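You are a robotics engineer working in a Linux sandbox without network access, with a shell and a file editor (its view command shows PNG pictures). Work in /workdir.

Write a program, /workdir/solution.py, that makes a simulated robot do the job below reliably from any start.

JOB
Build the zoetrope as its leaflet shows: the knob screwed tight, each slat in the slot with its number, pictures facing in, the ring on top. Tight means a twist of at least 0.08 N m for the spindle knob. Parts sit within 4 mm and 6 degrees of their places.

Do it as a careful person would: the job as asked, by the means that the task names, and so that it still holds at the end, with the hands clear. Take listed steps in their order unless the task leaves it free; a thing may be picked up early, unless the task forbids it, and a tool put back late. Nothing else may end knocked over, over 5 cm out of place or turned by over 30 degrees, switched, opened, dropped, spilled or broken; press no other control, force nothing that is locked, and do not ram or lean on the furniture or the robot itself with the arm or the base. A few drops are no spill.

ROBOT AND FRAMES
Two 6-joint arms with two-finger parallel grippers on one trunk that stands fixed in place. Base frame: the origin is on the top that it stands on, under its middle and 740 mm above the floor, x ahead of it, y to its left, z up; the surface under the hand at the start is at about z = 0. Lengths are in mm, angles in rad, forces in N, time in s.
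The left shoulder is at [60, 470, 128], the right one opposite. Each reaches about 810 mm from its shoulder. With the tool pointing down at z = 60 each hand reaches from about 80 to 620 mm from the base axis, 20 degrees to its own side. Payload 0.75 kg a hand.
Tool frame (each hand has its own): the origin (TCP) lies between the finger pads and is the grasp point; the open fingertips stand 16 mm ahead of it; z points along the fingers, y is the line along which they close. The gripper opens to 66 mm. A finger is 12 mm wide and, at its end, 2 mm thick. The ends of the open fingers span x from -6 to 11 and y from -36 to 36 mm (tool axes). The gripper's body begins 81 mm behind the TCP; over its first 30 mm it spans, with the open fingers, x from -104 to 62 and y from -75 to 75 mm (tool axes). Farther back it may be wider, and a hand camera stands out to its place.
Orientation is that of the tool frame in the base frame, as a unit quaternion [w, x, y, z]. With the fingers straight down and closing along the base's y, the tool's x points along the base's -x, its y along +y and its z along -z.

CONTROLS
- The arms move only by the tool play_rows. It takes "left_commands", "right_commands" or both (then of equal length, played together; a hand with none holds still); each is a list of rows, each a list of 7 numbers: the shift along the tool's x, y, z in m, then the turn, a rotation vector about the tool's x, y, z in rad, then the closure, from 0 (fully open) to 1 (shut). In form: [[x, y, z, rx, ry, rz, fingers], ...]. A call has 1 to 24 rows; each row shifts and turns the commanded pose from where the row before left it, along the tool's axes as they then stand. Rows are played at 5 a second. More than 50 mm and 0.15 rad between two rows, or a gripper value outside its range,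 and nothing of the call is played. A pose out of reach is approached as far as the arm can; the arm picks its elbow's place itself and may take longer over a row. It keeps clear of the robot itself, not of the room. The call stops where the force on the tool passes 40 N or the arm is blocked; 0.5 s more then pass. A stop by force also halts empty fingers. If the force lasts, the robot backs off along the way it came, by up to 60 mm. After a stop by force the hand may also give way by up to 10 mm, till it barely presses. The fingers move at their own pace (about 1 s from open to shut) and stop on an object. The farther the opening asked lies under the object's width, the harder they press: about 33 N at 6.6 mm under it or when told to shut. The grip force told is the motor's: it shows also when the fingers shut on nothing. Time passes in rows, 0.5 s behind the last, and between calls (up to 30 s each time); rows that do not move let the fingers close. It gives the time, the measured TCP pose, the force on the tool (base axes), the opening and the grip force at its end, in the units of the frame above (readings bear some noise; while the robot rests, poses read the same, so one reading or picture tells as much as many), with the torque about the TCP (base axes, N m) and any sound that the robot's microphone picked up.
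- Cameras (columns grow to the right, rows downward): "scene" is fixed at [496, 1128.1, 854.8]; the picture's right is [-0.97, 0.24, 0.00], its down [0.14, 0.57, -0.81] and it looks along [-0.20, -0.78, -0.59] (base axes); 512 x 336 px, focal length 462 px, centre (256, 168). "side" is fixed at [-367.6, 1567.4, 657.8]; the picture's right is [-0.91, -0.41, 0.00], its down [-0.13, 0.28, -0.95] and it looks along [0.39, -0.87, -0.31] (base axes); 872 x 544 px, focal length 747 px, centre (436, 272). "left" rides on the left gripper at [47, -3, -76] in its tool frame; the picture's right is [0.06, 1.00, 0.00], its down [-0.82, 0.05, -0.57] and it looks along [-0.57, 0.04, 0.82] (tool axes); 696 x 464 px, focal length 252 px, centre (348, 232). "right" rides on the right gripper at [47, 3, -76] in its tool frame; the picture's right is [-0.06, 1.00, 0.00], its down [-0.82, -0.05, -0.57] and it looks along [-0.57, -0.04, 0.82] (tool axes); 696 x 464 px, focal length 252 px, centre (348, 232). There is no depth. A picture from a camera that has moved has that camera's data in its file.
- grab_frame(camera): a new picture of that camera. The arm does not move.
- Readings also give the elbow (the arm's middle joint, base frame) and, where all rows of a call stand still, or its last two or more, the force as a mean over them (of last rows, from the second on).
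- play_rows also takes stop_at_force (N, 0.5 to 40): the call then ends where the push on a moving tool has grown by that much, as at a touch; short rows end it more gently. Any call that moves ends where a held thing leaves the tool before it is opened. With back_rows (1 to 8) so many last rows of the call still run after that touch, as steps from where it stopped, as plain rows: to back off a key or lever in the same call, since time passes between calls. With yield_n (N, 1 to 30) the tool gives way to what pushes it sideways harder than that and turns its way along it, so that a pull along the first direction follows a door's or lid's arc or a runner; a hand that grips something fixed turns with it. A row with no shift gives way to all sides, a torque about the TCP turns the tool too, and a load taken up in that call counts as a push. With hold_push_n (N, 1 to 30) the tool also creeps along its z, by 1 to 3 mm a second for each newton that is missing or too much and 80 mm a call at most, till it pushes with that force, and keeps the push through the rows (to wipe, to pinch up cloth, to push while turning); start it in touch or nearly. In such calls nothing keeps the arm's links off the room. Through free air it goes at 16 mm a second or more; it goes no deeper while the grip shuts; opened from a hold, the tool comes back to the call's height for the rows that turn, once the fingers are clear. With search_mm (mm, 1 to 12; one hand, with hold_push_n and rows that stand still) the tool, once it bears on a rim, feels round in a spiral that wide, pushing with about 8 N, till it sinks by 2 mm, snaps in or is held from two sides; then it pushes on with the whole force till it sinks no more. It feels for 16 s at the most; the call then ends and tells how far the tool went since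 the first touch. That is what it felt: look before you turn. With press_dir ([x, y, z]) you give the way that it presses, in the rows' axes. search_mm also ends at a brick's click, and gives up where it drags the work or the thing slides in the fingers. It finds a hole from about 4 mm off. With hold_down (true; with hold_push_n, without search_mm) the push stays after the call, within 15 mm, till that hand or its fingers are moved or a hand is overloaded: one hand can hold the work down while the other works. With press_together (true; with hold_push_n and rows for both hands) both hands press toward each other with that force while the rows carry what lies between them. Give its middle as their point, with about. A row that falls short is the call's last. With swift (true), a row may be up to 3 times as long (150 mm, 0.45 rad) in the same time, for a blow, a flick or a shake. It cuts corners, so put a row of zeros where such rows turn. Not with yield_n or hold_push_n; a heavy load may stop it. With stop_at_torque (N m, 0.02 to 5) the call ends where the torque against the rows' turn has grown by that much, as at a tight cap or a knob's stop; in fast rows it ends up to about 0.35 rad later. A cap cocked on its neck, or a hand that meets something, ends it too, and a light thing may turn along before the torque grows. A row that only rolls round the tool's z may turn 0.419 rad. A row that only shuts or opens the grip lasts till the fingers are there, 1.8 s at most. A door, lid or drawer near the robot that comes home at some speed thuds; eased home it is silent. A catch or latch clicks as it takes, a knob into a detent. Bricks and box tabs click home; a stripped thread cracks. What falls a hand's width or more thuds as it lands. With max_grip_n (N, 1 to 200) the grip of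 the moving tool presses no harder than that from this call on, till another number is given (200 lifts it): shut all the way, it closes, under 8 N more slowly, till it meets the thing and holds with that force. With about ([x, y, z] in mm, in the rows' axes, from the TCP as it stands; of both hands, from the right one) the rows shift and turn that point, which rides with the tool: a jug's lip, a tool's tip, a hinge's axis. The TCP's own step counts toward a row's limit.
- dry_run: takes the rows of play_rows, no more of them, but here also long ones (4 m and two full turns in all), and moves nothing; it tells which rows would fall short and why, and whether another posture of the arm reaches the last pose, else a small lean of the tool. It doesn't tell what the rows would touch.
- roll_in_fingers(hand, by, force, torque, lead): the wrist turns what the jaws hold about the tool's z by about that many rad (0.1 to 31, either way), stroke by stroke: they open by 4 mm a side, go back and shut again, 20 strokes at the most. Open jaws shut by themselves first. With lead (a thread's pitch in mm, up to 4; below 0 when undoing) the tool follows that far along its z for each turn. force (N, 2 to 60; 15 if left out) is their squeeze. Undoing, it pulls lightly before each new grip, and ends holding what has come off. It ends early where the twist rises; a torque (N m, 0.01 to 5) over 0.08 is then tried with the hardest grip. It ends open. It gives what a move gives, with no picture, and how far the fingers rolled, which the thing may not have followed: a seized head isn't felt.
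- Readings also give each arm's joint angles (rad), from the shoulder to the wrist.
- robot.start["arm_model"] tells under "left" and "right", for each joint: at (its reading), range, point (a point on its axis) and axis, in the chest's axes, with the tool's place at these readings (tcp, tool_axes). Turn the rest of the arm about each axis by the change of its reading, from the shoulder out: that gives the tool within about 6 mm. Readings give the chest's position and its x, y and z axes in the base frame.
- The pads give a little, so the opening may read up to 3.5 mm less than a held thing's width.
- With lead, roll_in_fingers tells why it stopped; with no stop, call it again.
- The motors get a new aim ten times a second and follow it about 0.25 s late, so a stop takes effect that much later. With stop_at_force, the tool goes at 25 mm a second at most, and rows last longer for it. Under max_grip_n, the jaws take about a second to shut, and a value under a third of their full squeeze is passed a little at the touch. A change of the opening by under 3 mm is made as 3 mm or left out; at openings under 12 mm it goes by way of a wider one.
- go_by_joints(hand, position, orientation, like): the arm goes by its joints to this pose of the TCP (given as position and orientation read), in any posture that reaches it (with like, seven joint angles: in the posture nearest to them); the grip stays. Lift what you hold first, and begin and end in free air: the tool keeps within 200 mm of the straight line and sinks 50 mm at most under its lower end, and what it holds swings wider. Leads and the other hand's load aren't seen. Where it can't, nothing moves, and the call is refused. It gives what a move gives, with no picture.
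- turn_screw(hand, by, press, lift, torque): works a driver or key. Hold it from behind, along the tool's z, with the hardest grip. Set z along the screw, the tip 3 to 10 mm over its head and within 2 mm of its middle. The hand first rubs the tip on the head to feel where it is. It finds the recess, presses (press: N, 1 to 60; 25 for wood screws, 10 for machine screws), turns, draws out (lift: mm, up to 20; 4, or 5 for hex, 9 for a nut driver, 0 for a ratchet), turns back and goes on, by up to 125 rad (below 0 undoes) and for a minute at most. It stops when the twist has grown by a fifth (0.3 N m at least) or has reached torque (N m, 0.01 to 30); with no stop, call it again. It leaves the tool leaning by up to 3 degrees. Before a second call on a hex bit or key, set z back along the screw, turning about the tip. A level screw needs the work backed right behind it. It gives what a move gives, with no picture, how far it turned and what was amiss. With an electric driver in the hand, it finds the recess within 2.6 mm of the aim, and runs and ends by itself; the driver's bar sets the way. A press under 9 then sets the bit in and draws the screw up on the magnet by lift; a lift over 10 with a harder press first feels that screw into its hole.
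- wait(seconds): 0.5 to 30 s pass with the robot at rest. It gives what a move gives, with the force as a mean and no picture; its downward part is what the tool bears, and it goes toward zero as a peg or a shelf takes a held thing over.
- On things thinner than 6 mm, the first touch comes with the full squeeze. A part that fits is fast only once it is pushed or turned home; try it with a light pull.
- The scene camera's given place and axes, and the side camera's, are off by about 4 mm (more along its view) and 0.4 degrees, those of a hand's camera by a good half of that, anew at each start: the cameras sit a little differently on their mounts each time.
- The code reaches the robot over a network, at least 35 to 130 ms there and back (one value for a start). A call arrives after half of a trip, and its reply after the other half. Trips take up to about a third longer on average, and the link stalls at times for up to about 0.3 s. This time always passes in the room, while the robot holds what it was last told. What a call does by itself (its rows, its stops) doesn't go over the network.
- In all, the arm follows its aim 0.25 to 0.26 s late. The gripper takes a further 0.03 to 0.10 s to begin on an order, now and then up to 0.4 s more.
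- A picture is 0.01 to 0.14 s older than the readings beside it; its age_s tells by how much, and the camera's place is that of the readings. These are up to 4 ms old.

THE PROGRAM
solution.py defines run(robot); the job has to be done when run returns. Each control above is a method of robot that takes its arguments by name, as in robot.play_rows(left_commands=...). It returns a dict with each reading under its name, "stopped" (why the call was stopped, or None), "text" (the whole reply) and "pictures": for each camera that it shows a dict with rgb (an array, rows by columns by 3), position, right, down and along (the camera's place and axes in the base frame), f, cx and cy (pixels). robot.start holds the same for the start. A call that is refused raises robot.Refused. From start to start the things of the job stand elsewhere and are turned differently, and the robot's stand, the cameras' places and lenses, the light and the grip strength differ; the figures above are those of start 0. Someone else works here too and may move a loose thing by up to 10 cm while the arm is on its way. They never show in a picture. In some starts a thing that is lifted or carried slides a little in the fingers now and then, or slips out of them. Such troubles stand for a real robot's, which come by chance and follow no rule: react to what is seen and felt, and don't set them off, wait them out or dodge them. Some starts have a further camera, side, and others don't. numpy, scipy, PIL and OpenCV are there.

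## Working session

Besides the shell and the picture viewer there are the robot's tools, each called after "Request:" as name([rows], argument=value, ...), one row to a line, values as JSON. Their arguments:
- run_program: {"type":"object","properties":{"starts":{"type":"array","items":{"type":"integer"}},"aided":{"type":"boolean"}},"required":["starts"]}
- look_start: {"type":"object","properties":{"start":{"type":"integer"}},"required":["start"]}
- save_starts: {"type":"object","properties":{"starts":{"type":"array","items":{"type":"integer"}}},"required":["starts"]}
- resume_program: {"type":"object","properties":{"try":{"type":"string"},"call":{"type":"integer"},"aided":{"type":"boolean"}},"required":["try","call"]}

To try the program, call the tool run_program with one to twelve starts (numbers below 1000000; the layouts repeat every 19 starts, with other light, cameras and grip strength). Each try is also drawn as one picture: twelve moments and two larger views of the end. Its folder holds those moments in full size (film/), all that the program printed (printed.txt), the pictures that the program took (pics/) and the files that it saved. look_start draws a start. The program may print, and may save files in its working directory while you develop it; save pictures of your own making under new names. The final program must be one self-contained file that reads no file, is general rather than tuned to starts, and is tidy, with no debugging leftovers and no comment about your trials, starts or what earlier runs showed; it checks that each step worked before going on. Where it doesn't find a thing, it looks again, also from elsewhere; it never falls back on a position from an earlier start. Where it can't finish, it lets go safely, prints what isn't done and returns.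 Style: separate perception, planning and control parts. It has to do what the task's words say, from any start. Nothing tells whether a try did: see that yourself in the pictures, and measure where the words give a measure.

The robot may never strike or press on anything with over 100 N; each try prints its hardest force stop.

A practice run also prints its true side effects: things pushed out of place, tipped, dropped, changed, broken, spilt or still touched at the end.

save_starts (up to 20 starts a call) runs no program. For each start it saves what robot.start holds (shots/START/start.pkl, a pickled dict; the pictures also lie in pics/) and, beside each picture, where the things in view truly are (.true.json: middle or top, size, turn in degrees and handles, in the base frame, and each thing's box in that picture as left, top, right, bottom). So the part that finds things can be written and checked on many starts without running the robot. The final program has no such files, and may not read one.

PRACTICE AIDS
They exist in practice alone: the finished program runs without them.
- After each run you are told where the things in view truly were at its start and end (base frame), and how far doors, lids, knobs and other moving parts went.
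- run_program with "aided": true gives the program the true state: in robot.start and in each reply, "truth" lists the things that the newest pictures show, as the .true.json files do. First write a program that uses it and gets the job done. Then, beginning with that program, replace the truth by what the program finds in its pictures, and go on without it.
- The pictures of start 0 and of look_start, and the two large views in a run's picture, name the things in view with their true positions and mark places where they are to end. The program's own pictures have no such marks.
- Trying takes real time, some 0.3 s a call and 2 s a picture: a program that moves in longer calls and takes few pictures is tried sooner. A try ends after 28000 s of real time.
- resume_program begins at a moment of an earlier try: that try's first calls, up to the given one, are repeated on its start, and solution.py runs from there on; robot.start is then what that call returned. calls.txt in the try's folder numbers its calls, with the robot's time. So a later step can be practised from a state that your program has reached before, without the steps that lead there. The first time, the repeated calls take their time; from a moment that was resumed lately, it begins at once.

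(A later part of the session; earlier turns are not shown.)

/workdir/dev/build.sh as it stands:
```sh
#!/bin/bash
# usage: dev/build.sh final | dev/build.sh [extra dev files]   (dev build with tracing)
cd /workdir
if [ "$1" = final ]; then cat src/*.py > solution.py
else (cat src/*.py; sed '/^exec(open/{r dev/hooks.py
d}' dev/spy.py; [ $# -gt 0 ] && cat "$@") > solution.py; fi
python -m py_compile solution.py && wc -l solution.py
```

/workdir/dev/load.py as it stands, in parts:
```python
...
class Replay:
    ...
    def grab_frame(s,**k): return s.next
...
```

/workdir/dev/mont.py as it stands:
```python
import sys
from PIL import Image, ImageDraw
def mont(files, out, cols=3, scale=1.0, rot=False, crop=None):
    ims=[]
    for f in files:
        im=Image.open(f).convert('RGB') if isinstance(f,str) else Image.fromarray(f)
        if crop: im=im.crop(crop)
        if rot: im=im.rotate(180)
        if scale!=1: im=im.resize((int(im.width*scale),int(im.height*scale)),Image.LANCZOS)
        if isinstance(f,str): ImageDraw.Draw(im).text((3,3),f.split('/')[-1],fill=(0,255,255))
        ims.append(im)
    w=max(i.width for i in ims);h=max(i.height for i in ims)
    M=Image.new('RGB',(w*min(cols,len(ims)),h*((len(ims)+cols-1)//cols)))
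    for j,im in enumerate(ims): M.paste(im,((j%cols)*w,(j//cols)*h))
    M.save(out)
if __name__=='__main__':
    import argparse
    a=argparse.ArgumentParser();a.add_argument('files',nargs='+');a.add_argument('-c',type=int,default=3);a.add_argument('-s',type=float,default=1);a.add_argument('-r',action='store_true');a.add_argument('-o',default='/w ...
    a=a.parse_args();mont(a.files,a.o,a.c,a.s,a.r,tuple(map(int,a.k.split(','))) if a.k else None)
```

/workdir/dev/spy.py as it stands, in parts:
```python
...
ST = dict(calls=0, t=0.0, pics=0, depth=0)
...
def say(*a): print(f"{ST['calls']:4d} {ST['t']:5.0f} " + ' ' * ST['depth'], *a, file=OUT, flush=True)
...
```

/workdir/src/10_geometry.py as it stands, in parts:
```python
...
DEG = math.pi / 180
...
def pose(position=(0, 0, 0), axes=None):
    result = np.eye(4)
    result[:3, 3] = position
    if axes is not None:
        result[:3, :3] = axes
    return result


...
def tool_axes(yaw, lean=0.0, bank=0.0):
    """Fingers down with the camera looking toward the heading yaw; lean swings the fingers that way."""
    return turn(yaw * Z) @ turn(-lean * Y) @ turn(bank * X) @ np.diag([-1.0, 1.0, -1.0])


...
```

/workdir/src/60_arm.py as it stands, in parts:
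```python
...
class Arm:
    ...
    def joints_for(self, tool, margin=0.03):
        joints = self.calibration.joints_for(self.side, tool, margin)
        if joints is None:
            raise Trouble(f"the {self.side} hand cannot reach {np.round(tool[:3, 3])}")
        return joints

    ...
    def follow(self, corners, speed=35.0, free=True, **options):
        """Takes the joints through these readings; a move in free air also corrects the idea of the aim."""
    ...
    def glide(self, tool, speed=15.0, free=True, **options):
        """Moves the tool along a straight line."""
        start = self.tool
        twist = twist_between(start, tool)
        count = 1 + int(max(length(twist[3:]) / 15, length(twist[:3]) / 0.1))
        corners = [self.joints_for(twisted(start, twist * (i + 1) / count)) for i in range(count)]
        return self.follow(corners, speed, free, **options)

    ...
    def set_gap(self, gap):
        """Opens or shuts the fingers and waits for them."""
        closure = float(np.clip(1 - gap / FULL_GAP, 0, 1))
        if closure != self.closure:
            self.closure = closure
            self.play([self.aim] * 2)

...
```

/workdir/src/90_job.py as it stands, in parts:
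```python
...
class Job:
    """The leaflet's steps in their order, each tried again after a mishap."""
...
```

```bash
cd /workdir && cat > dev/e16.py <<'E'
def build(self):
    L, R = self.arms
    def report(tag):
        for cam in ('side', 'scene'):
            self.robot.grab_frame(camera=cam); say('VIEW', tag, cam, [t for t in ST['truth'] if 'bearing' in t['name']])
    for arm, p, away in ((L, (650, 432, 14), (450, 620, 260)), (R, (520, -530, 25), (330, -400, 330))):
        axes = tool_axes(0, 25 * DEG)
        arm.follow([arm.joints_for(pose((400, p[1] * 0.9, 260), axes))]); arm.follow([arm.joints_for(pose((p[0] - 30, p[1], 170), axes))])
        arm.glide(pose(p, axes), 10); arm.set_gap(0); say('gap', arm.gap)
        arm.glide(pose((p[0] - 30, p[1], 230), axes), 10); report('lifted')
        arm.glide(pose(away, axes), 10); report('away')
Job.build = build
Job.withdraw = lambda self: None
E
dev/build.sh dev/e16.py
```

```text
2669 solution.py
```

Request:
run_program(starts=[9], aided=true)

```text
start 9: the program ran to its end; ended at 49 s after 22 calls; force stops 0; side effects: studio towel was pushed out of place; print tee was pushed out of place; studio towel is still touched; print tee is still touched; picture: runs/030_start9/film.png
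truly, at the start (base frame, mm): zoetrope foot middle [350.0, 39.0, 47.0], turned -77.0 degrees; slotted disc middle [249.0, 420.0, 21.0], turned 11.0 degrees; white spacer middle [701.0, 278.0, 6.0], turned 79.0 degrees; picture slat middle [497.0, -230.0, 52.0], turned -86.0 degrees; picture slat middle [511.0, 366.0, 52.0], turned -90.0 degrees; picture slat middle [511.0, 204.0, 52.0], turned -90.0 degrees; picture slat middle [511.0, 474.0, 52.0], turned -90.0 degrees; picture slat middle [494.0, -176.0, 52.0], turned -86.0 degrees; picture slat middle [511.0, 312.0, 52.0], turned -90.0 degrees; picture slat middle [511.0, 420.0, 52.0], turned -90.0 degrees; picture slat middle [491.0, -122.0, 52.0], turned -86.0 degrees; picture slat middle [501.0, -284.0, 52.0], turned -86.0 degrees; picture slat middle [511.0, 258.0, 52.0], turned -90.0 degrees; top ring middle [320.0, -173.0, 17.0], turned -106.0 degrees; spindle knob middle [409.0, -301.0, 18.0], turned -2.0 degrees; disc board middle [396.0, 339.0, 11.0], turned -90.0 degrees
truly, at the end (base frame, mm): zoetrope foot middle [350.0, 39.0, 47.0], turned -77.0 degrees; brass bearing middle [693.0, 392.0, 6.0], turned -73.0 degrees; slotted disc middle [249.0, 420.0, 21.0], turned 11.0 degrees; white spacer middle [701.0, 278.0, 6.0], turned 79.0 degrees; picture slat middle [497.0, -230.0, 52.0], turned -86.0 degrees; picture slat middle [511.0, 366.0, 52.0], turned -90.0 degrees; picture slat middle [508.0, -391.0, 52.0], turned -86.0 degrees; picture slat middle [511.0, 204.0, 52.0], turned -90.0 degrees; picture slat middle [511.0, 474.0, 52.0], turned -90.0 degrees; picture slat middle [494.0, -176.0, 52.0], turned -86.0 degrees; picture slat middle [511.0, 312.0, 52.0], turned -90.0 degrees; picture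 slat middle [504.0, -337.0, 52.0], turned -86.0 degrees; picture slat middle [511.0, 420.0, 52.0], turned -90.0 degrees; picture slat middle [491.0, -122.0, 52.0], turned -86.0 degrees; picture slat middle [501.0, -284.0, 52.0], turned -86.0 degrees; picture slat middle [511.0, 258.0, 52.0], turned -90.0 degrees
The zoetrope is built.
```

```bash
cd /workdir; cat runs/030_start9/out.txt | cut -c1-200; cat runs/030_start9/moves.txt | cut -c1-120; ls runs/030_start9/pics; python dev/mont.py $(ls runs/030_start9/pics/*side.png | tail -4) -c 2
```

```text
   4    14  gap 6.2
   6    20  VIEW lifted side []
   7    20  VIEW lifted scene []
  10    26  VIEW away side [{'name': 'brass bearing', 'centre': [693.0, 392.0, 6.0], 'size': [26.0, 26.0, 12.0], 'yaw': -73.0, 'tilt': 0, 'foot_top_z': [0.0, 12.0]}]
  11    26  VIEW away scene [{'name': 'brass bearing', 'centre': [693.0, 392.0, 6.0], 'size': [26.0, 26.0, 12.0], 'yaw': -73.0, 'tilt': 0, 'foot_top_z': [0.0, 12.0]}]
  15    38  gap 14.1
  17    43  VIEW lifted side [{'name': 'brass bearing', 'centre': [693.0, 392.0, 6.0], 'size': [26.0, 26.0, 12.0], 'yaw': -73.0, 'tilt': 0, 'foot_top_z': [0.0, 12.0]}]
  18    43  VIEW lifted scene [{'name': 'brass bearing', 'centre': [693.0, 392.0, 6.0], 'size': [26.0, 26.0, 12.0], 'yaw': -73.0, 'tilt': 0, 'foot_top_z': [0.0, 12.0]}]
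  21    49  VIEW away side [{'name': 'brass bearing', 'centre': [693.0, 392.0, 6.0], 'size': [26.0, 26.0, 12.0], 'yaw': -73.0, 'tilt': 0, 'foot_top_z': [0.0, 12.0]}]
  22    49  VIEW away scene [{'name': 'brass bearing', 'centre': [693.0, 392.0, 6.0], 'size': [26.0, 26.0, 12.0], 'yaw': -73.0, 'tilt': 0, 'foot_top_z': [0.0, 12.0]}]
  22    49  KEPT end
  22    49  END ['foot'] cpu 1
1 l 7 [396.9 389.6 261.4] F [ 7.4 -3.   3.6] M [-0.05, 0.18, 0.04] gap 66.0 sum [-61.6 146.2 -12.9] [  0.8 -26.5   0.3] 
2 l 9 [621.5 431.8 167.6] F [-10.2  -0.3  -2.5] M [0.1, 0.19, 0.02] gap 66.0 sum [-164.7   42.   182.1] [-0.2  0.7  0.1]
3 l 18 [655.  432.1  24.7] F [-3.3  0.1  9. ] M [-0.28, 0.24, -0.06] gap 66.0 sum [ 39.7   1.5 153.7] [-0.5 -0.1  0.1] j
4 l 2 [655.4 432.   22.2] F [ 0.  -0.4  7.1] M [0.1, 0.17, -0.05] gap 6.2 sum [0. 0. 0.] [ 0. -0.  0.] j [0.075, 0.681, 
5 l 23 [620.  431.1 216.9] F [ 1.4  0.3 -4.8] M [0.06, -0.16, -0.01] gap 3.5 sum [ -66.5   -5.1 -213.2] [ 0.6 -0.   0.5]
8 l 24 [468.4 598.1 257.2] F [9.8 3.3 2.7] M [0.13, -0.09, -0.01] gap 3.5 sum [127.7 167.3 -88.8] [-0.5 -0.7 -0.5] j [-0
9 l 4 [448.5 619.2 261.2] F [9.2 2.9 3. ] M [0.19, -0.11, 0.02] gap 3.5 sum [ 16.1  21.9 -13. ] [-0.  -0.2 -0. ] j [-0.4
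12 r 14 [ 397.  -477.3  261. ] F [5.6 0.5 4.7] M [-0.08, 0.21, 0.0] gap 66.0 sum [ -57.4 -381.4  -54.4] [ -1.  -26.4  -1
13 r 6 [ 489.1 -527.4  166. ] F [-7.4  1.5 -2.5] M [0.1, 0.22, 0.03] gap 66.0 sum [-48.3 -54.9 125. ] [ 0.8  0.5 -0.3] j
14 r 17 [ 523.4 -531.5   31.4] F [-2.   0.2  9.8] M [-0.03, 0.21, -0.05] gap 66.0 sum [ 36.8   0.4 144.4] [ 0.1  0.4 -0.
15 r 2 [ 524.3 -529.5   29.5] F [0.1 0.2 6.9] M [-0.03, -0.24, 0.02] gap 14.1 sum [0. 0. 0.] [-0.  0.  0.] j [-0.157, 0.
16 r 23 [ 488.3 -531.1  222.8] F [ 1.3  0.3 -6.9] M [0.06, -0.23, -0.01] gap 13.9 sum [ -66.3   -3.4 -205.1] [ 0.5 -1.  
19 r 24 [ 331.9 -403.4  329.4] F [ 1.2 -0.7 -5.3] M [0.13, -0.16, 0.05] gap 13.9 sum [ 100.1  129.2 -159.1] [-0.7 -0.6 -
20 r 1 [ 329.1 -401.   331.3] F [ 0.6 -1.1 -6.4] M [0.16, -0.15, 0.04] gap 13.9 sum [ 1.7  2.1 -2.8] [-0. -0.  0.] j [0.
000_left.json
000_left.png
000_right.json
000_right.png
000_scene.json
000_scene.png
000_side.json
000_side.png
009_side.json
009_side.png
010_scene.json
010_scene.png
014_side.json
014_side.png
015_scene.json
015_scene.png
024_side.json
024_side.png
025_scene.json
025_scene.png
029_side.json
029_side.png
030_scene.json
030_scene.png
```

View /workdir/tmp/m.png

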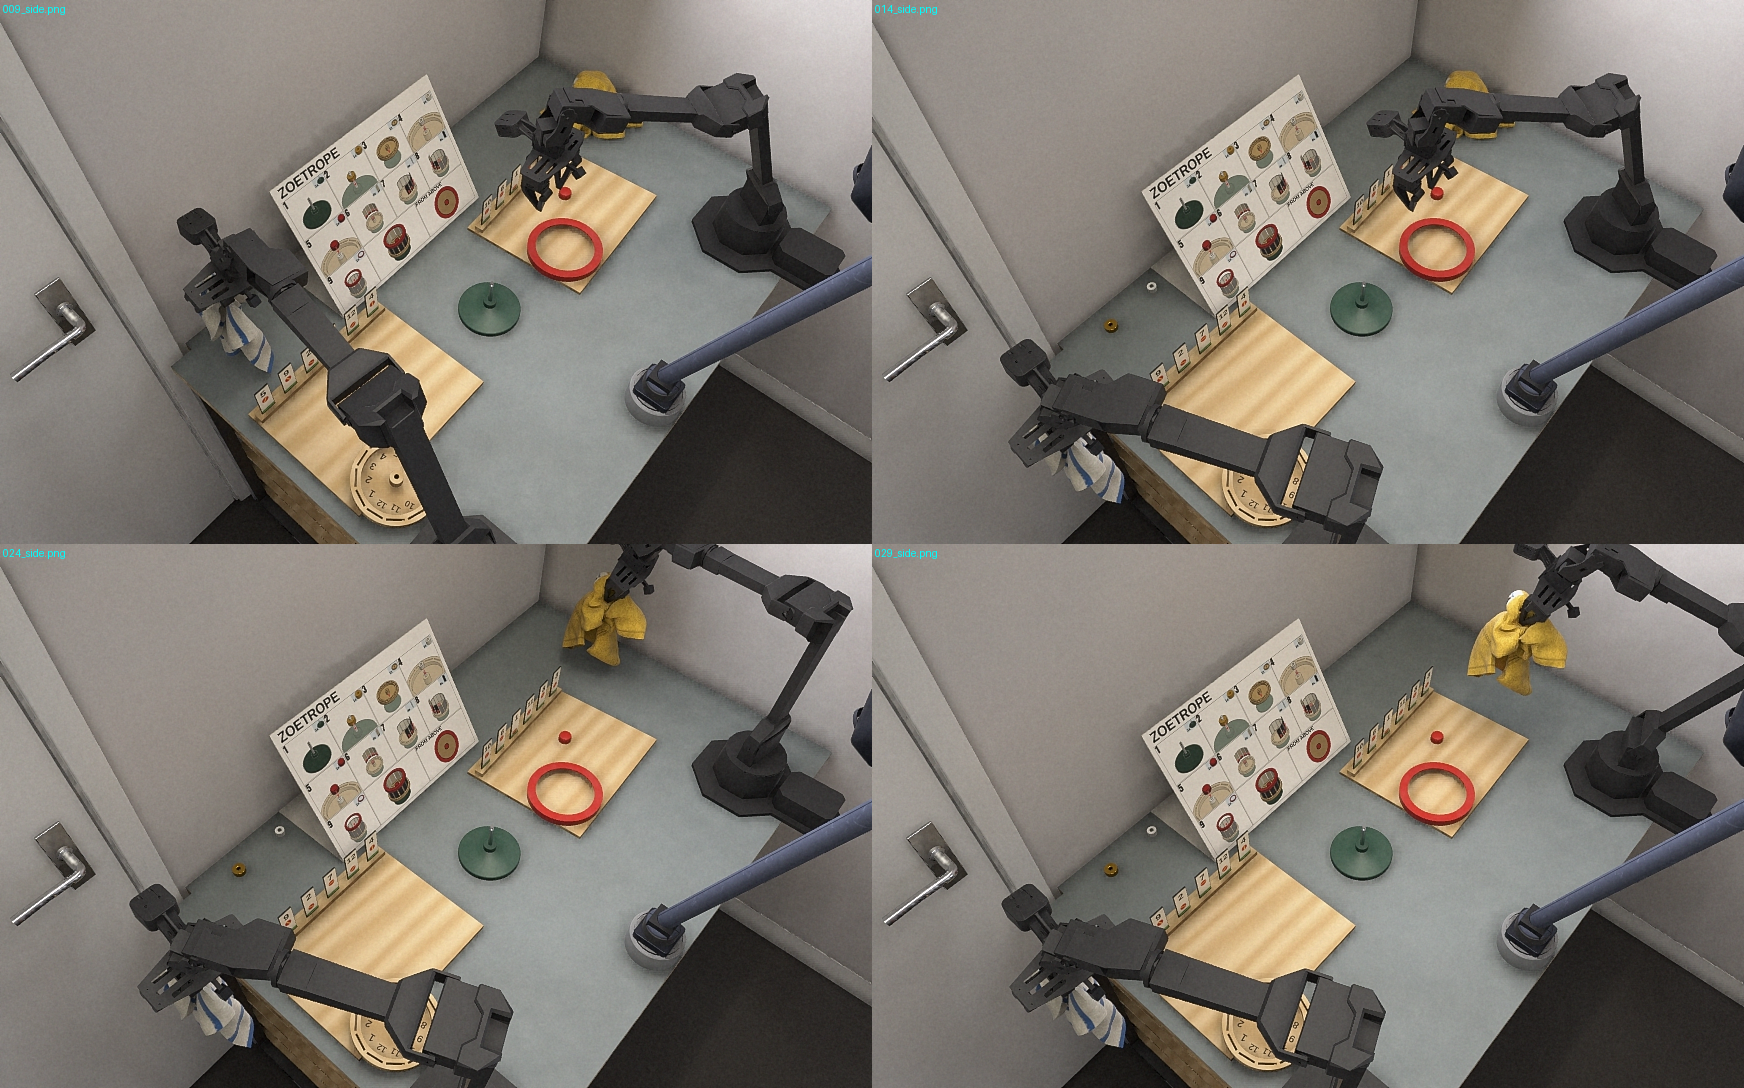

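```bash
cd /workdir; wc -l src/*; cat dev/build.sh
```

```text
   212 src/10_geometry.py
   212 src/20_edges.py
   165 src/25_shapes.py
   223 src/30_find.py
    53 src/35_read.py
   107 src/40_filter.py
    76 src/45_scene.py
   184 src/50_plan.py
   182 src/55_grips.py
   214 src/60_arm.py
   388 src/70_look.py
   421 src/80_handle.py
    86 src/90_job.py
  2523 total
#!/bin/bash
# usage: dev/build.sh final | dev/build.sh [extra dev files]   (dev build with tracing)
cd /workdir
if [ "$1" = final ]; then cat src/*.py > solution.py
else (cat src/*.py; sed '/^exec(open/{r dev/hooks.py
d}' dev/spy.py; [ $# -gt 0 ] && cat "$@") > solution.py; fi
python -m py_compile solution.py && wc -l solution.py
```

```bash
cd /workdir; cat src/10_geometry.py src/20_edges.py
```

```text
"""Builds the zoetrope: bearing, disc, spacer and knob on the spindle, twelve slats, then the ring.

Lengths are in mm and angles in rad. A pose is a 4 x 4 matrix in the base frame. A twist is a
turn about a pose's own origin (three numbers, base axes) followed by a shift (three numbers).
"""
import contextlib
import copy
import functools
import itertools
import math
from collections import namedtuple

import cv2
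import numpy as np
from scipy.optimize import linear_sum_assignment
from scipy.sparse.csgraph import dijkstra
from scipy.spatial import ConvexHull, cKDTree
from scipy.spatial.transform import Rotation

# ======================================================================================
# Geometry
# ======================================================================================

DEG = math.pi / 180
X, Y, Z = np.eye(3)
SIDES = ("left", "right")


class Trouble(Exception):
    """A step that did not work."""


def turn(vector):
    """Rotation matrix of a rotation vector."""
    return cv2.Rodrigues(np.array(vector, float))[0]


def turn_of(matrix):
    """Rotation vector of a rotation matrix."""
    return Rotation.from_matrix(matrix).as_rotvec()


def unit(vector):
    vector = np.asarray(vector, float)
    return vector / np.maximum(np.linalg.norm(vector, axis=-1, keepdims=True), 1e-12)


def length(vector):
    return float(np.linalg.norm(vector))


def wrapped(angle, period=2 * math.pi):
    return (angle + period / 2) % period - period / 2


def heading(vector):
    return math.atan2(vector[1], vector[0])


def toward(angle):
    return np.array([math.cos(angle), math.sin(angle), 0.0])


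def pose(position=(0, 0, 0), axes=None):
    result = np.eye(4)
    result[:3, 3] = position
    if axes is not None:
        result[:3, :3] = axes
    return result


def inverse(frame):
    return pose(-frame[:3, :3].T @ frame[:3, 3], frame[:3, :3].T)


def carry(frame, points):
    """Points given in a frame, expressed in the frame's parent."""
    return np.asarray(points, float) @ frame[:3, :3].T + frame[:3, 3]


def shifted(frame, shift):
    return pose(frame[:3, 3] + shift, frame[:3, :3])


def twisted(frame, twist):
    return pose(frame[:3, 3] + twist[3:], turn(twist[:3]) @ frame[:3, :3])


def twist_between(first, second):
    return np.r_[turn_of(second[:3, :3] @ first[:3, :3].T), second[:3, 3] - first[:3, 3]]


def turned_about(point, vector):
    """The motion that turns everything about a point."""
    axes = turn(vector)
    return pose(point - axes @ point, axes)


def turn_onto(first, second):
    """The least rotation that takes one direction onto another."""
    axis = np.cross(first, second)
    return turn(unit(axis) * math.atan2(length(axis), float(np.dot(first, second))))


def tilt_of(frame):
    return math.acos(min(1.0, max(-1.0, frame[2, 2])))


def cross_matrix(v):
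    return np.array([[0, -v[2], v[1]], [v[2], 0, -v[0]], [-v[1], v[0], 0]])


def tool_axes(yaw, lean=0.0, bank=0.0):
    """Fingers down with the camera looking toward the heading yaw; lean swings the fingers that way."""
    return turn(yaw * Z) @ turn(-lean * Y) @ turn(bank * X) @ np.diag([-1.0, 1.0, -1.0])


def spread(turns, shifts):
    """Covariance of a twist from its standard deviations."""
    return np.diag(np.r_[np.broadcast_to(turns, 3), np.broadcast_to(shifts, 3)] ** 2)


def spread_in(frame, turns, shifts, point):
    """Covariance of a twist at a point, from standard deviations about a frame's origin and along its axes."""
    move = np.block([[np.eye(3), np.zeros((3, 3))], [cross_matrix(frame[:3, 3] - point), np.eye(3)]])
    move = move @ np.kron(np.eye(2), frame[:3, :3])
    return move @ spread(turns, shifts) @ move.T


class Chain:
    """An arm's six joints, taken from the robot's own model, and the errors that it may have."""

    USED = [0, 1, 3, 4, 5, 6]
    # Joint zeros, sag under gravity, tilts of the axes, shifts of the links, the camera's mount.
    ERRORS = np.r_[np.array([0.8, 0.8, 0.8, 2, 2, 2]) * DEG, np.full(6, 0.25 * DEG), np.full(18, 0.25 * DEG),
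                   np.full(3, 2.0), np.full(15, 0.8), np.full(3, 0.25 * DEG), np.full(3, 2.5)]
    MOUNT = slice(48, 54)

    def __init__(self, model, chest):
        at = np.array(model["at"])[self.USED]
        self.limits = np.array(model["range"])[self.USED]
        self.points = carry(chest, np.array(model["point"])[self.USED])
        self.axes = unit(np.array(model["axis"])[self.USED]) @ chest[:3, :3].T
        self.home = chest @ pose(model["tcp"], Rotation.from_matrix(np.array(model["tool_axes"]).T).as_matrix())
        self.home, self.points, self.axes, _ = self.walk(-at)
        self.shoulder = self.points[1]
        upper = self.points[2] - self.shoulder
        self.upper, self.kink = length(upper), math.atan2(upper[0], upper[2])
        self.fore = length(self.points[4] - self.points[2])
        self.hand = length(self.home[:3, 3] - self.points[4])

    def walk(self, joints, errors=None):
        """The tool's pose, and each joint's point, axis and link rotation."""
        frame, points, axes, links = np.eye(4), [], [], []
        for j in range(6):
            links.append(frame[:3, :3])
            if errors is not None:
                slip = turned_about(self.points[j], errors[12 + 3 * j:15 + 3 * j])
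                frame = frame @ shifted(slip, errors[30 + 3 * j:33 + 3 * j])
            points.append(carry(frame, self.points[j]))
            axes.append(frame[:3, :3] @ self.axes[j])
            frame = frame @ turned_about(self.points[j], self.axes[j] * joints[j])
        return frame @ self.home, np.array(points), np.array(axes), links

    def forward(self, joints):
        return self.walk(joints)[0]

    def jacobian(self, joints, point):
        """Twist at a point per unit of each joint."""
        _, points, axes, _ = self.walk(joints)
        return np.r_[axes.T, np.cross(axes, point - points).T]

    def levers(self, joints):
        """The tool's ideal pose, and roughly how hard gravity pulls at each joint."""
        ideal, points, axes, _ = self.walk(joints)
        arms = points - ideal[:3, 3]
        return ideal, (arms[:, 0] * axes[:, 1] - arms[:, 1] * axes[:, 0]) / np.array([500, 500, 500, 200, 200, 200])

    def distortion(self, joints, errors):
        """The motion from the tool's read pose to its true one."""
        ideal, lever = self.levers(joints)
        return self.walk(joints + errors[:6] + errors[6:12] * lever, errors)[0] @ inverse(ideal)

    def distortion_slopes(self, joints, errors):
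        """The twist of that motion, at the origin, per unit of each error."""
        lever = self.levers(joints)[1]
        _, points, axes, links = self.walk(joints + errors[:6] + errors[6:12] * lever, errors)
        screws = np.r_[axes.T, np.cross(points, axes).T]
        tilts = [np.r_[link, cross_matrix(point) @ link] for link, point in zip(links, points)]
        shifts = [np.r_[np.zeros((3, 3)), link] for link in links]
        return np.hstack([screws, screws * lever] + tilts + shifts + [np.zeros((6, 6))])

    def elbow_swing(self, joints):
        """How far the upper arm's end stands out to the side of its shoulder."""
        return self.upper * math.sin(joints[1]) * math.sin(joints[0]) * np.sign(self.shoulder[1] * self.axes[0, 2])

    def solve(self, tool, margin=0.0):
        """Joint angles for a pose with the elbow up, or None where a joint is within margin of its end."""
        wrist = tool[:3, 3] - self.hand * tool[:3, 2] - self.shoulder
        cosine = (wrist @ wrist - self.upper ** 2 - self.fore ** 2) / (2 * self.upper * self.fore)
        if abs(cosine) > 1 or math.acos(cosine) < 2 * margin:
            return None
        bend, yaw = math.acos(cosine), heading(wrist)
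        lift = math.atan2(math.hypot(*wrist[:2]), wrist[2]) - self.kink
        lift -= math.atan2(self.fore * math.sin(bend), self.upper + self.fore * cosine)
        rest = (turn(yaw * Z) @ turn((lift + bend + self.kink) * Y)).T @ tool[:3, :3] @ self.home[:3, :3].T
        joints = np.array([yaw, lift, bend + self.kink, math.atan2(rest[1, 2], rest[0, 2]),
                           math.acos(min(1.0, rest[2, 2])), math.atan2(rest[2, 1], -rest[2, 0])])
        joints[[0, 3, 5]] *= np.sign(self.axes[[0, 3, 5], 2])
        if (joints < self.limits[:, 0] + margin).any() or (joints > self.limits[:, 1] - margin).any():
            return None
        return joints


# ======================================================================================
# Perception: pictures, and fitting a part's outline to their edges
# ======================================================================================

CAMERA = {"left": pose((47.05, -3, -76), turn((-0.4905, -0.4618, 1.4590))),
          "right": pose((47.05, 3, -76), turn((-0.4688, -0.4971, 1.5748)))}

# Colour weights whose sum rises across an edge, from the inside of a thing to its outside.
ANY_STEP = np.zeros(3)
OUT_OF_DARK = np.full(3, 1 / 3)
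OUT_OF_GREEN = np.array([1.0, -0.5, 0.0])
OUT_OF_RED = np.array([-0.25, 0.7, 0.0])
OUT_OF_BRASS = np.array([0.0, -0.25, 0.8])
OUT_OF_WOOD = np.array([-0.7, 0.0, 0.5])
OUT_OF_WHITE = np.array([0.0, -0.2, -0.6])

# For hue (degrees), saturation and value: where a colour begins, is full, is still full and ends.
ALL_HUES = (-62, -61, 301, 302)
TINTS = {"green": ((70, 90, 165, 185), (0.12, 0.24, 2, 3), (0.05, 0.12, 0.5, 0.65)),
         "red": ((-25, -12, 15, 23), (0.35, 0.5, 2, 3), (0.1, 0.2, 2, 3)),
         "brass": ((30, 37, 58, 70), (0.45, 0.65, 2, 3), (0.15, 0.3, 2, 3)),
         "wood": ((15, 25, 68, 85), (0.1, 0.2, 0.6, 0.7), (0.3, 0.45, 2, 3)),
         "white": (ALL_HUES, (-2, -1, 0.14, 0.26), (0.3, 1.0, 2, 3)),
         "dark": (ALL_HUES, (-2, -1, 2, 3), (-2, -1, 0.15, 0.6))}

Outline = namedtuple("Outline", "points tangents outward contrast weight")
Fit = namedtuple("Fit", "pose information gradient share count")


def edge(points, tangents, outward, contrast, weight=1.0, keep=slice(None)):
    count = len(points)
    parts = [np.broadcast_to(part, (count, 3)) for part in (points, tangents, outward, contrast)]
    return Outline(*(part[keep] for part in parts + [np.full(count, weight)]))


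def line_edge(first, second, outward, contrast, count, weight=1.0, inset=0.12):
    first, second = np.asarray(first, float), np.asarray(second, float)
    points = first + np.linspace(inset, 1 - inset, count)[:, None] * (second - first)
    return edge(points, unit(second - first), outward, contrast, weight)


def rim(count):
    angles = np.arange(count) * 2 * math.pi / count
    return np.c_[np.cos(angles), np.sin(angles), np.zeros(count)]


def circle_edge(radius, height, contrast, count, weight=1.0, eye=None, half=0):
    """A circle round the z axis; half is 1 for the part whose wall faces the eye and -1 for the rest."""
    radial = rim(count)
    keep = half * (radial @ eye - radius) > 0.08 * length(eye[:2]) if half else slice(None)
    return edge(radial * radius + height * Z, np.cross(Z, radial), radial, contrast, weight, keep)


def flank_edges(radius, low, high, contrast, count, eye, weight=1.0):
    """The two lines along which a cylinder's wall turns away from the eye."""
    if length(eye[:2]) < 2 * radius:
        return []
    swing = math.acos(radius / length(eye[:2]))
    radials = [toward(heading(eye) + sign * swing) for sign in (1, -1)]
    return [line_edge(radius * r + low * Z, radius * r + high * Z, r, contrast, count, weight) for r in radials]


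def joined(edges):
    return Outline(*(np.concatenate(parts) for parts in zip(*edges)))


def placed(outline, frame):
    axes = frame[:3, :3].T
    return outline._replace(points=carry(frame, outline.points), tangents=outline.tangents @ axes,
                            outward=outline.outward @ axes)


class View:
    """One picture with its camera's pose, and a mask of what is known to be hidden in it."""

    def __init__(self, picture, camera):
        self.rgb = picture["rgb"].astype(np.float32)
        self.tints = {}
        self.focal = picture["f"]
        self.centre = np.array([picture["cx"], picture["cy"]]) - 0.5
        self.camera = camera
        self.hidden = np.zeros(self.rgb.shape[:2], np.uint8)

    @property
    def eye(self):
        return self.camera[:3, 3]

    def project(self, points):
        local = (np.asarray(points, float) - self.eye) @ self.camera[:3, :3]
        return local[..., :2] / np.maximum(local[..., 2:], 1.0) * self.focal + self.centre

    def rays(self, pixels):
        flat = (np.asarray(pixels, float) - self.centre) / self.focal
        return np.concatenate([flat, np.ones(flat.shape[:-1] + (1,))], -1) @ self.camera[:3, :3].T

    def at_height(self, pixels, height):
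        rays = self.rays(pixels)
        return self.eye + rays * (height - self.eye[2]) / np.minimum(rays[..., 2:], -1e-3)

    def sample(self, pixels, image=None):
        pixels = np.asarray(pixels, np.float32)
        return cv2.remap(self.rgb if image is None else image, pixels[..., 0], pixels[..., 1], cv2.INTER_CUBIC,
                         borderMode=cv2.BORDER_REPLICATE)

    def shows(self, pixels, border=4):
        rows, columns = self.hidden.shape
        inside = ((pixels > border) & (pixels < (columns - 1 - border, rows - 1 - border))).all(-1)
        spots = np.clip(np.round(pixels), 0, (columns - 1, rows - 1)).astype(int)
        return inside & (self.hidden[spots[..., 1], spots[..., 0]] == 0)

    def without(self, hulls, border=2):
        """The same view with the pictures of some convex bodies marked as hidden."""
        view = copy.copy(self)
        view.hidden = self.hidden.copy()
        for corners in hulls:
            if ((corners - self.eye) @ self.camera[:3, 2]).max() > 5:
                hull = cv2.convexHull(np.round(np.clip(self.project(corners), -8000, 8000)).astype(np.int32))
                cv2.fillConvexPoly(view.hidden, hull, 1)
                cv2.polylines(view.hidden, [hull], True, 1, 2 * border)
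        return view

    def tint(self, name):
        """How much each pixel is of this colour, from 0 to 1."""
        if name not in self.tints:
            hsv = cv2.cvtColor(cv2.GaussianBlur(self.rgb, (0, 0), 0.7) / 255, cv2.COLOR_RGB2HSV)
            hsv[..., 0] = (hsv[..., 0] + 60) % 360 - 60
            self.tints[name] = np.prod([np.interp(hsv[..., i], knees, (0, 1, 1, 0))
                                        for i, knees in enumerate(TINTS[name])], 0).astype(np.float32)
        return self.tints[name]

    def steps(self, pixels, normals, contrast, reach):
        """How far along its normal the best edge lies from each pixel, and how strong it is."""
        offsets = np.arange(-reach - 1.0, reach + 1.01, 0.5)
        profile = self.sample(pixels[:, None] + offsets[None, :, None] * normals[:, None])
        change, offsets = profile[:, 2:] - profile[:, :-2], offsets[1:-1]
        strength = np.where(contrast.any(1)[:, None], np.einsum("nsc,nc->ns", change, contrast),
                            np.linalg.norm(change, axis=2) / 2)
        before, peak, after = strength[:, :-2], strength[:, 1:-1], strength[:, 2:]
        nearness = np.exp(-0.5 * (offsets[1:-1] / reach) ** 2)
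        score = np.where((peak >= before) & (peak >= after), peak, 0)
        best = np.arange(len(pixels)), (score * nearness).argmax(1)
        bend = np.minimum(before[best] - 2 * peak[best] + after[best], -1e-6)
        return offsets[1:-1][best[1]] + np.clip(0.25 * (before[best] - after[best]) / bend, -0.5, 0.5), score[best]


def edge_terms(view, outline, origin, reach, floor=5.0):
    """For a placed outline: each visible point's gap to the picture's edge, its slope by a twist, its weight."""
    outline = Outline(*(part[view.shows(view.project(outline.points))] for part in outline))
    if not len(outline.points):
        return np.zeros(0), np.zeros((0, 6)), np.zeros(0)
    pixels = view.project(outline.points)
    along = unit(view.project(outline.points + 0.1 * outline.tangents) - pixels)
    normals = np.c_[-along[:, 1], along[:, 0]]
    normals *= np.where(((view.project(outline.points + 0.1 * outline.outward) - pixels) * normals).sum(1) < 0,
                        -1, 1)[:, None]
    gaps, strength = view.steps(pixels, normals, outline.contrast, reach)
    by_shift = np.stack([((view.project(outline.points + 0.01 * axis) - pixels) * normals).sum(1) * 100
                         for axis in (X, Y, Z)], 1)
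    slopes = np.c_[np.cross(outline.points - origin, by_shift), by_shift]
    return gaps, slopes, outline.weight * np.clip(strength / floor - 1, 0, 1)


def fit_outline(views, shape, start, covariance, reaches=(3, 2, 1.5, 1.5), guess=None):
    """The pose near start at which shape(eye) lies best on the edges in the views."""
    prior, current = np.linalg.inv(covariance), start if guess is None else guess
    for reach in reaches:
        terms = [edge_terms(view, placed(shape(carry(inverse(current), view.eye)), current), current[:3, 3], reach)
                 for view in views]
        gaps, slopes, weights = (np.concatenate(parts) for parts in zip(*terms))
        away, step = twist_between(start, current), np.zeros(6)
        for scale in (reach, reach / 2, reach / 3, reach / 4):
            robust = weights / (1 + ((gaps - slopes @ step) / scale) ** 2) ** 2 / max(0.45, reach / 5) ** 2
            information = slopes.T @ (slopes * robust[:, None])
            step = np.linalg.solve(information + prior, slopes.T @ (robust * gaps) - prior @ away)
        current = twisted(current, step)
    misfit = gaps - slopes @ step
    good = int(((np.abs(misfit) < 0.8) & (weights > 0)).sum())
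    return Fit(current, information, slopes.T @ (robust * misfit), good / max(len(gaps), 1), good)


def best_fit(views, shape, start, covariance, guesses, reaches=(3, 2, 1.5, 1.5)):
    """The fit that explains the most edge, of those begun at these guesses; nearness to start breaks ties."""
    def merit(fit):
        away = twist_between(start, fit.pose)
        return fit.share * fit.count ** 0.25 - 0.004 * away @ np.linalg.solve(covariance, away)

    return max((fit_outline(views, shape, start, covariance, reaches, guess) for guess in guesses), key=merit)


def fit_points(view, points, pixels, start, covariance):
    """The pose near start at which a thing's points show at these pixels."""
    prior, current = np.linalg.inv(covariance), start
    for scale in (100, 30, 10, 3, 2, 2):
        world = carry(current, points)
        seen = view.project(world)
        by_shift = np.stack([(view.project(world + 0.01 * axis) - seen) * 100 for axis in (X, Y, Z)], 2)
        slopes = np.concatenate([np.cross((world - current[:3, 3])[:, None], by_shift), by_shift], 2).reshape(-1, 6)
        weights = np.repeat(1 / (1 + ((pixels - seen) ** 2).sum(1) / scale ** 2), 2)
        pull = slopes.T @ (weights * (pixels - seen).ravel()) - prior @ twist_between(start, current)
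        current = twisted(current, np.linalg.solve(slopes.T @ (slopes * weights[:, None]) + prior, pull))
    return current


def blobs(mask, least, most=10 ** 6):
    """The pixels (column, row) of each connected patch of a mask."""
    count, labels, stats, _ = cv2.connectedComponentsWithStats(mask.astype(np.uint8))
    for label in range(1, count):
        left, top, width, height, area = stats[label]
        if least <= area <= most:
            yield np.argwhere(labels[top:top + height, left:left + width] == label)[:, ::-1] + (left, top)
```

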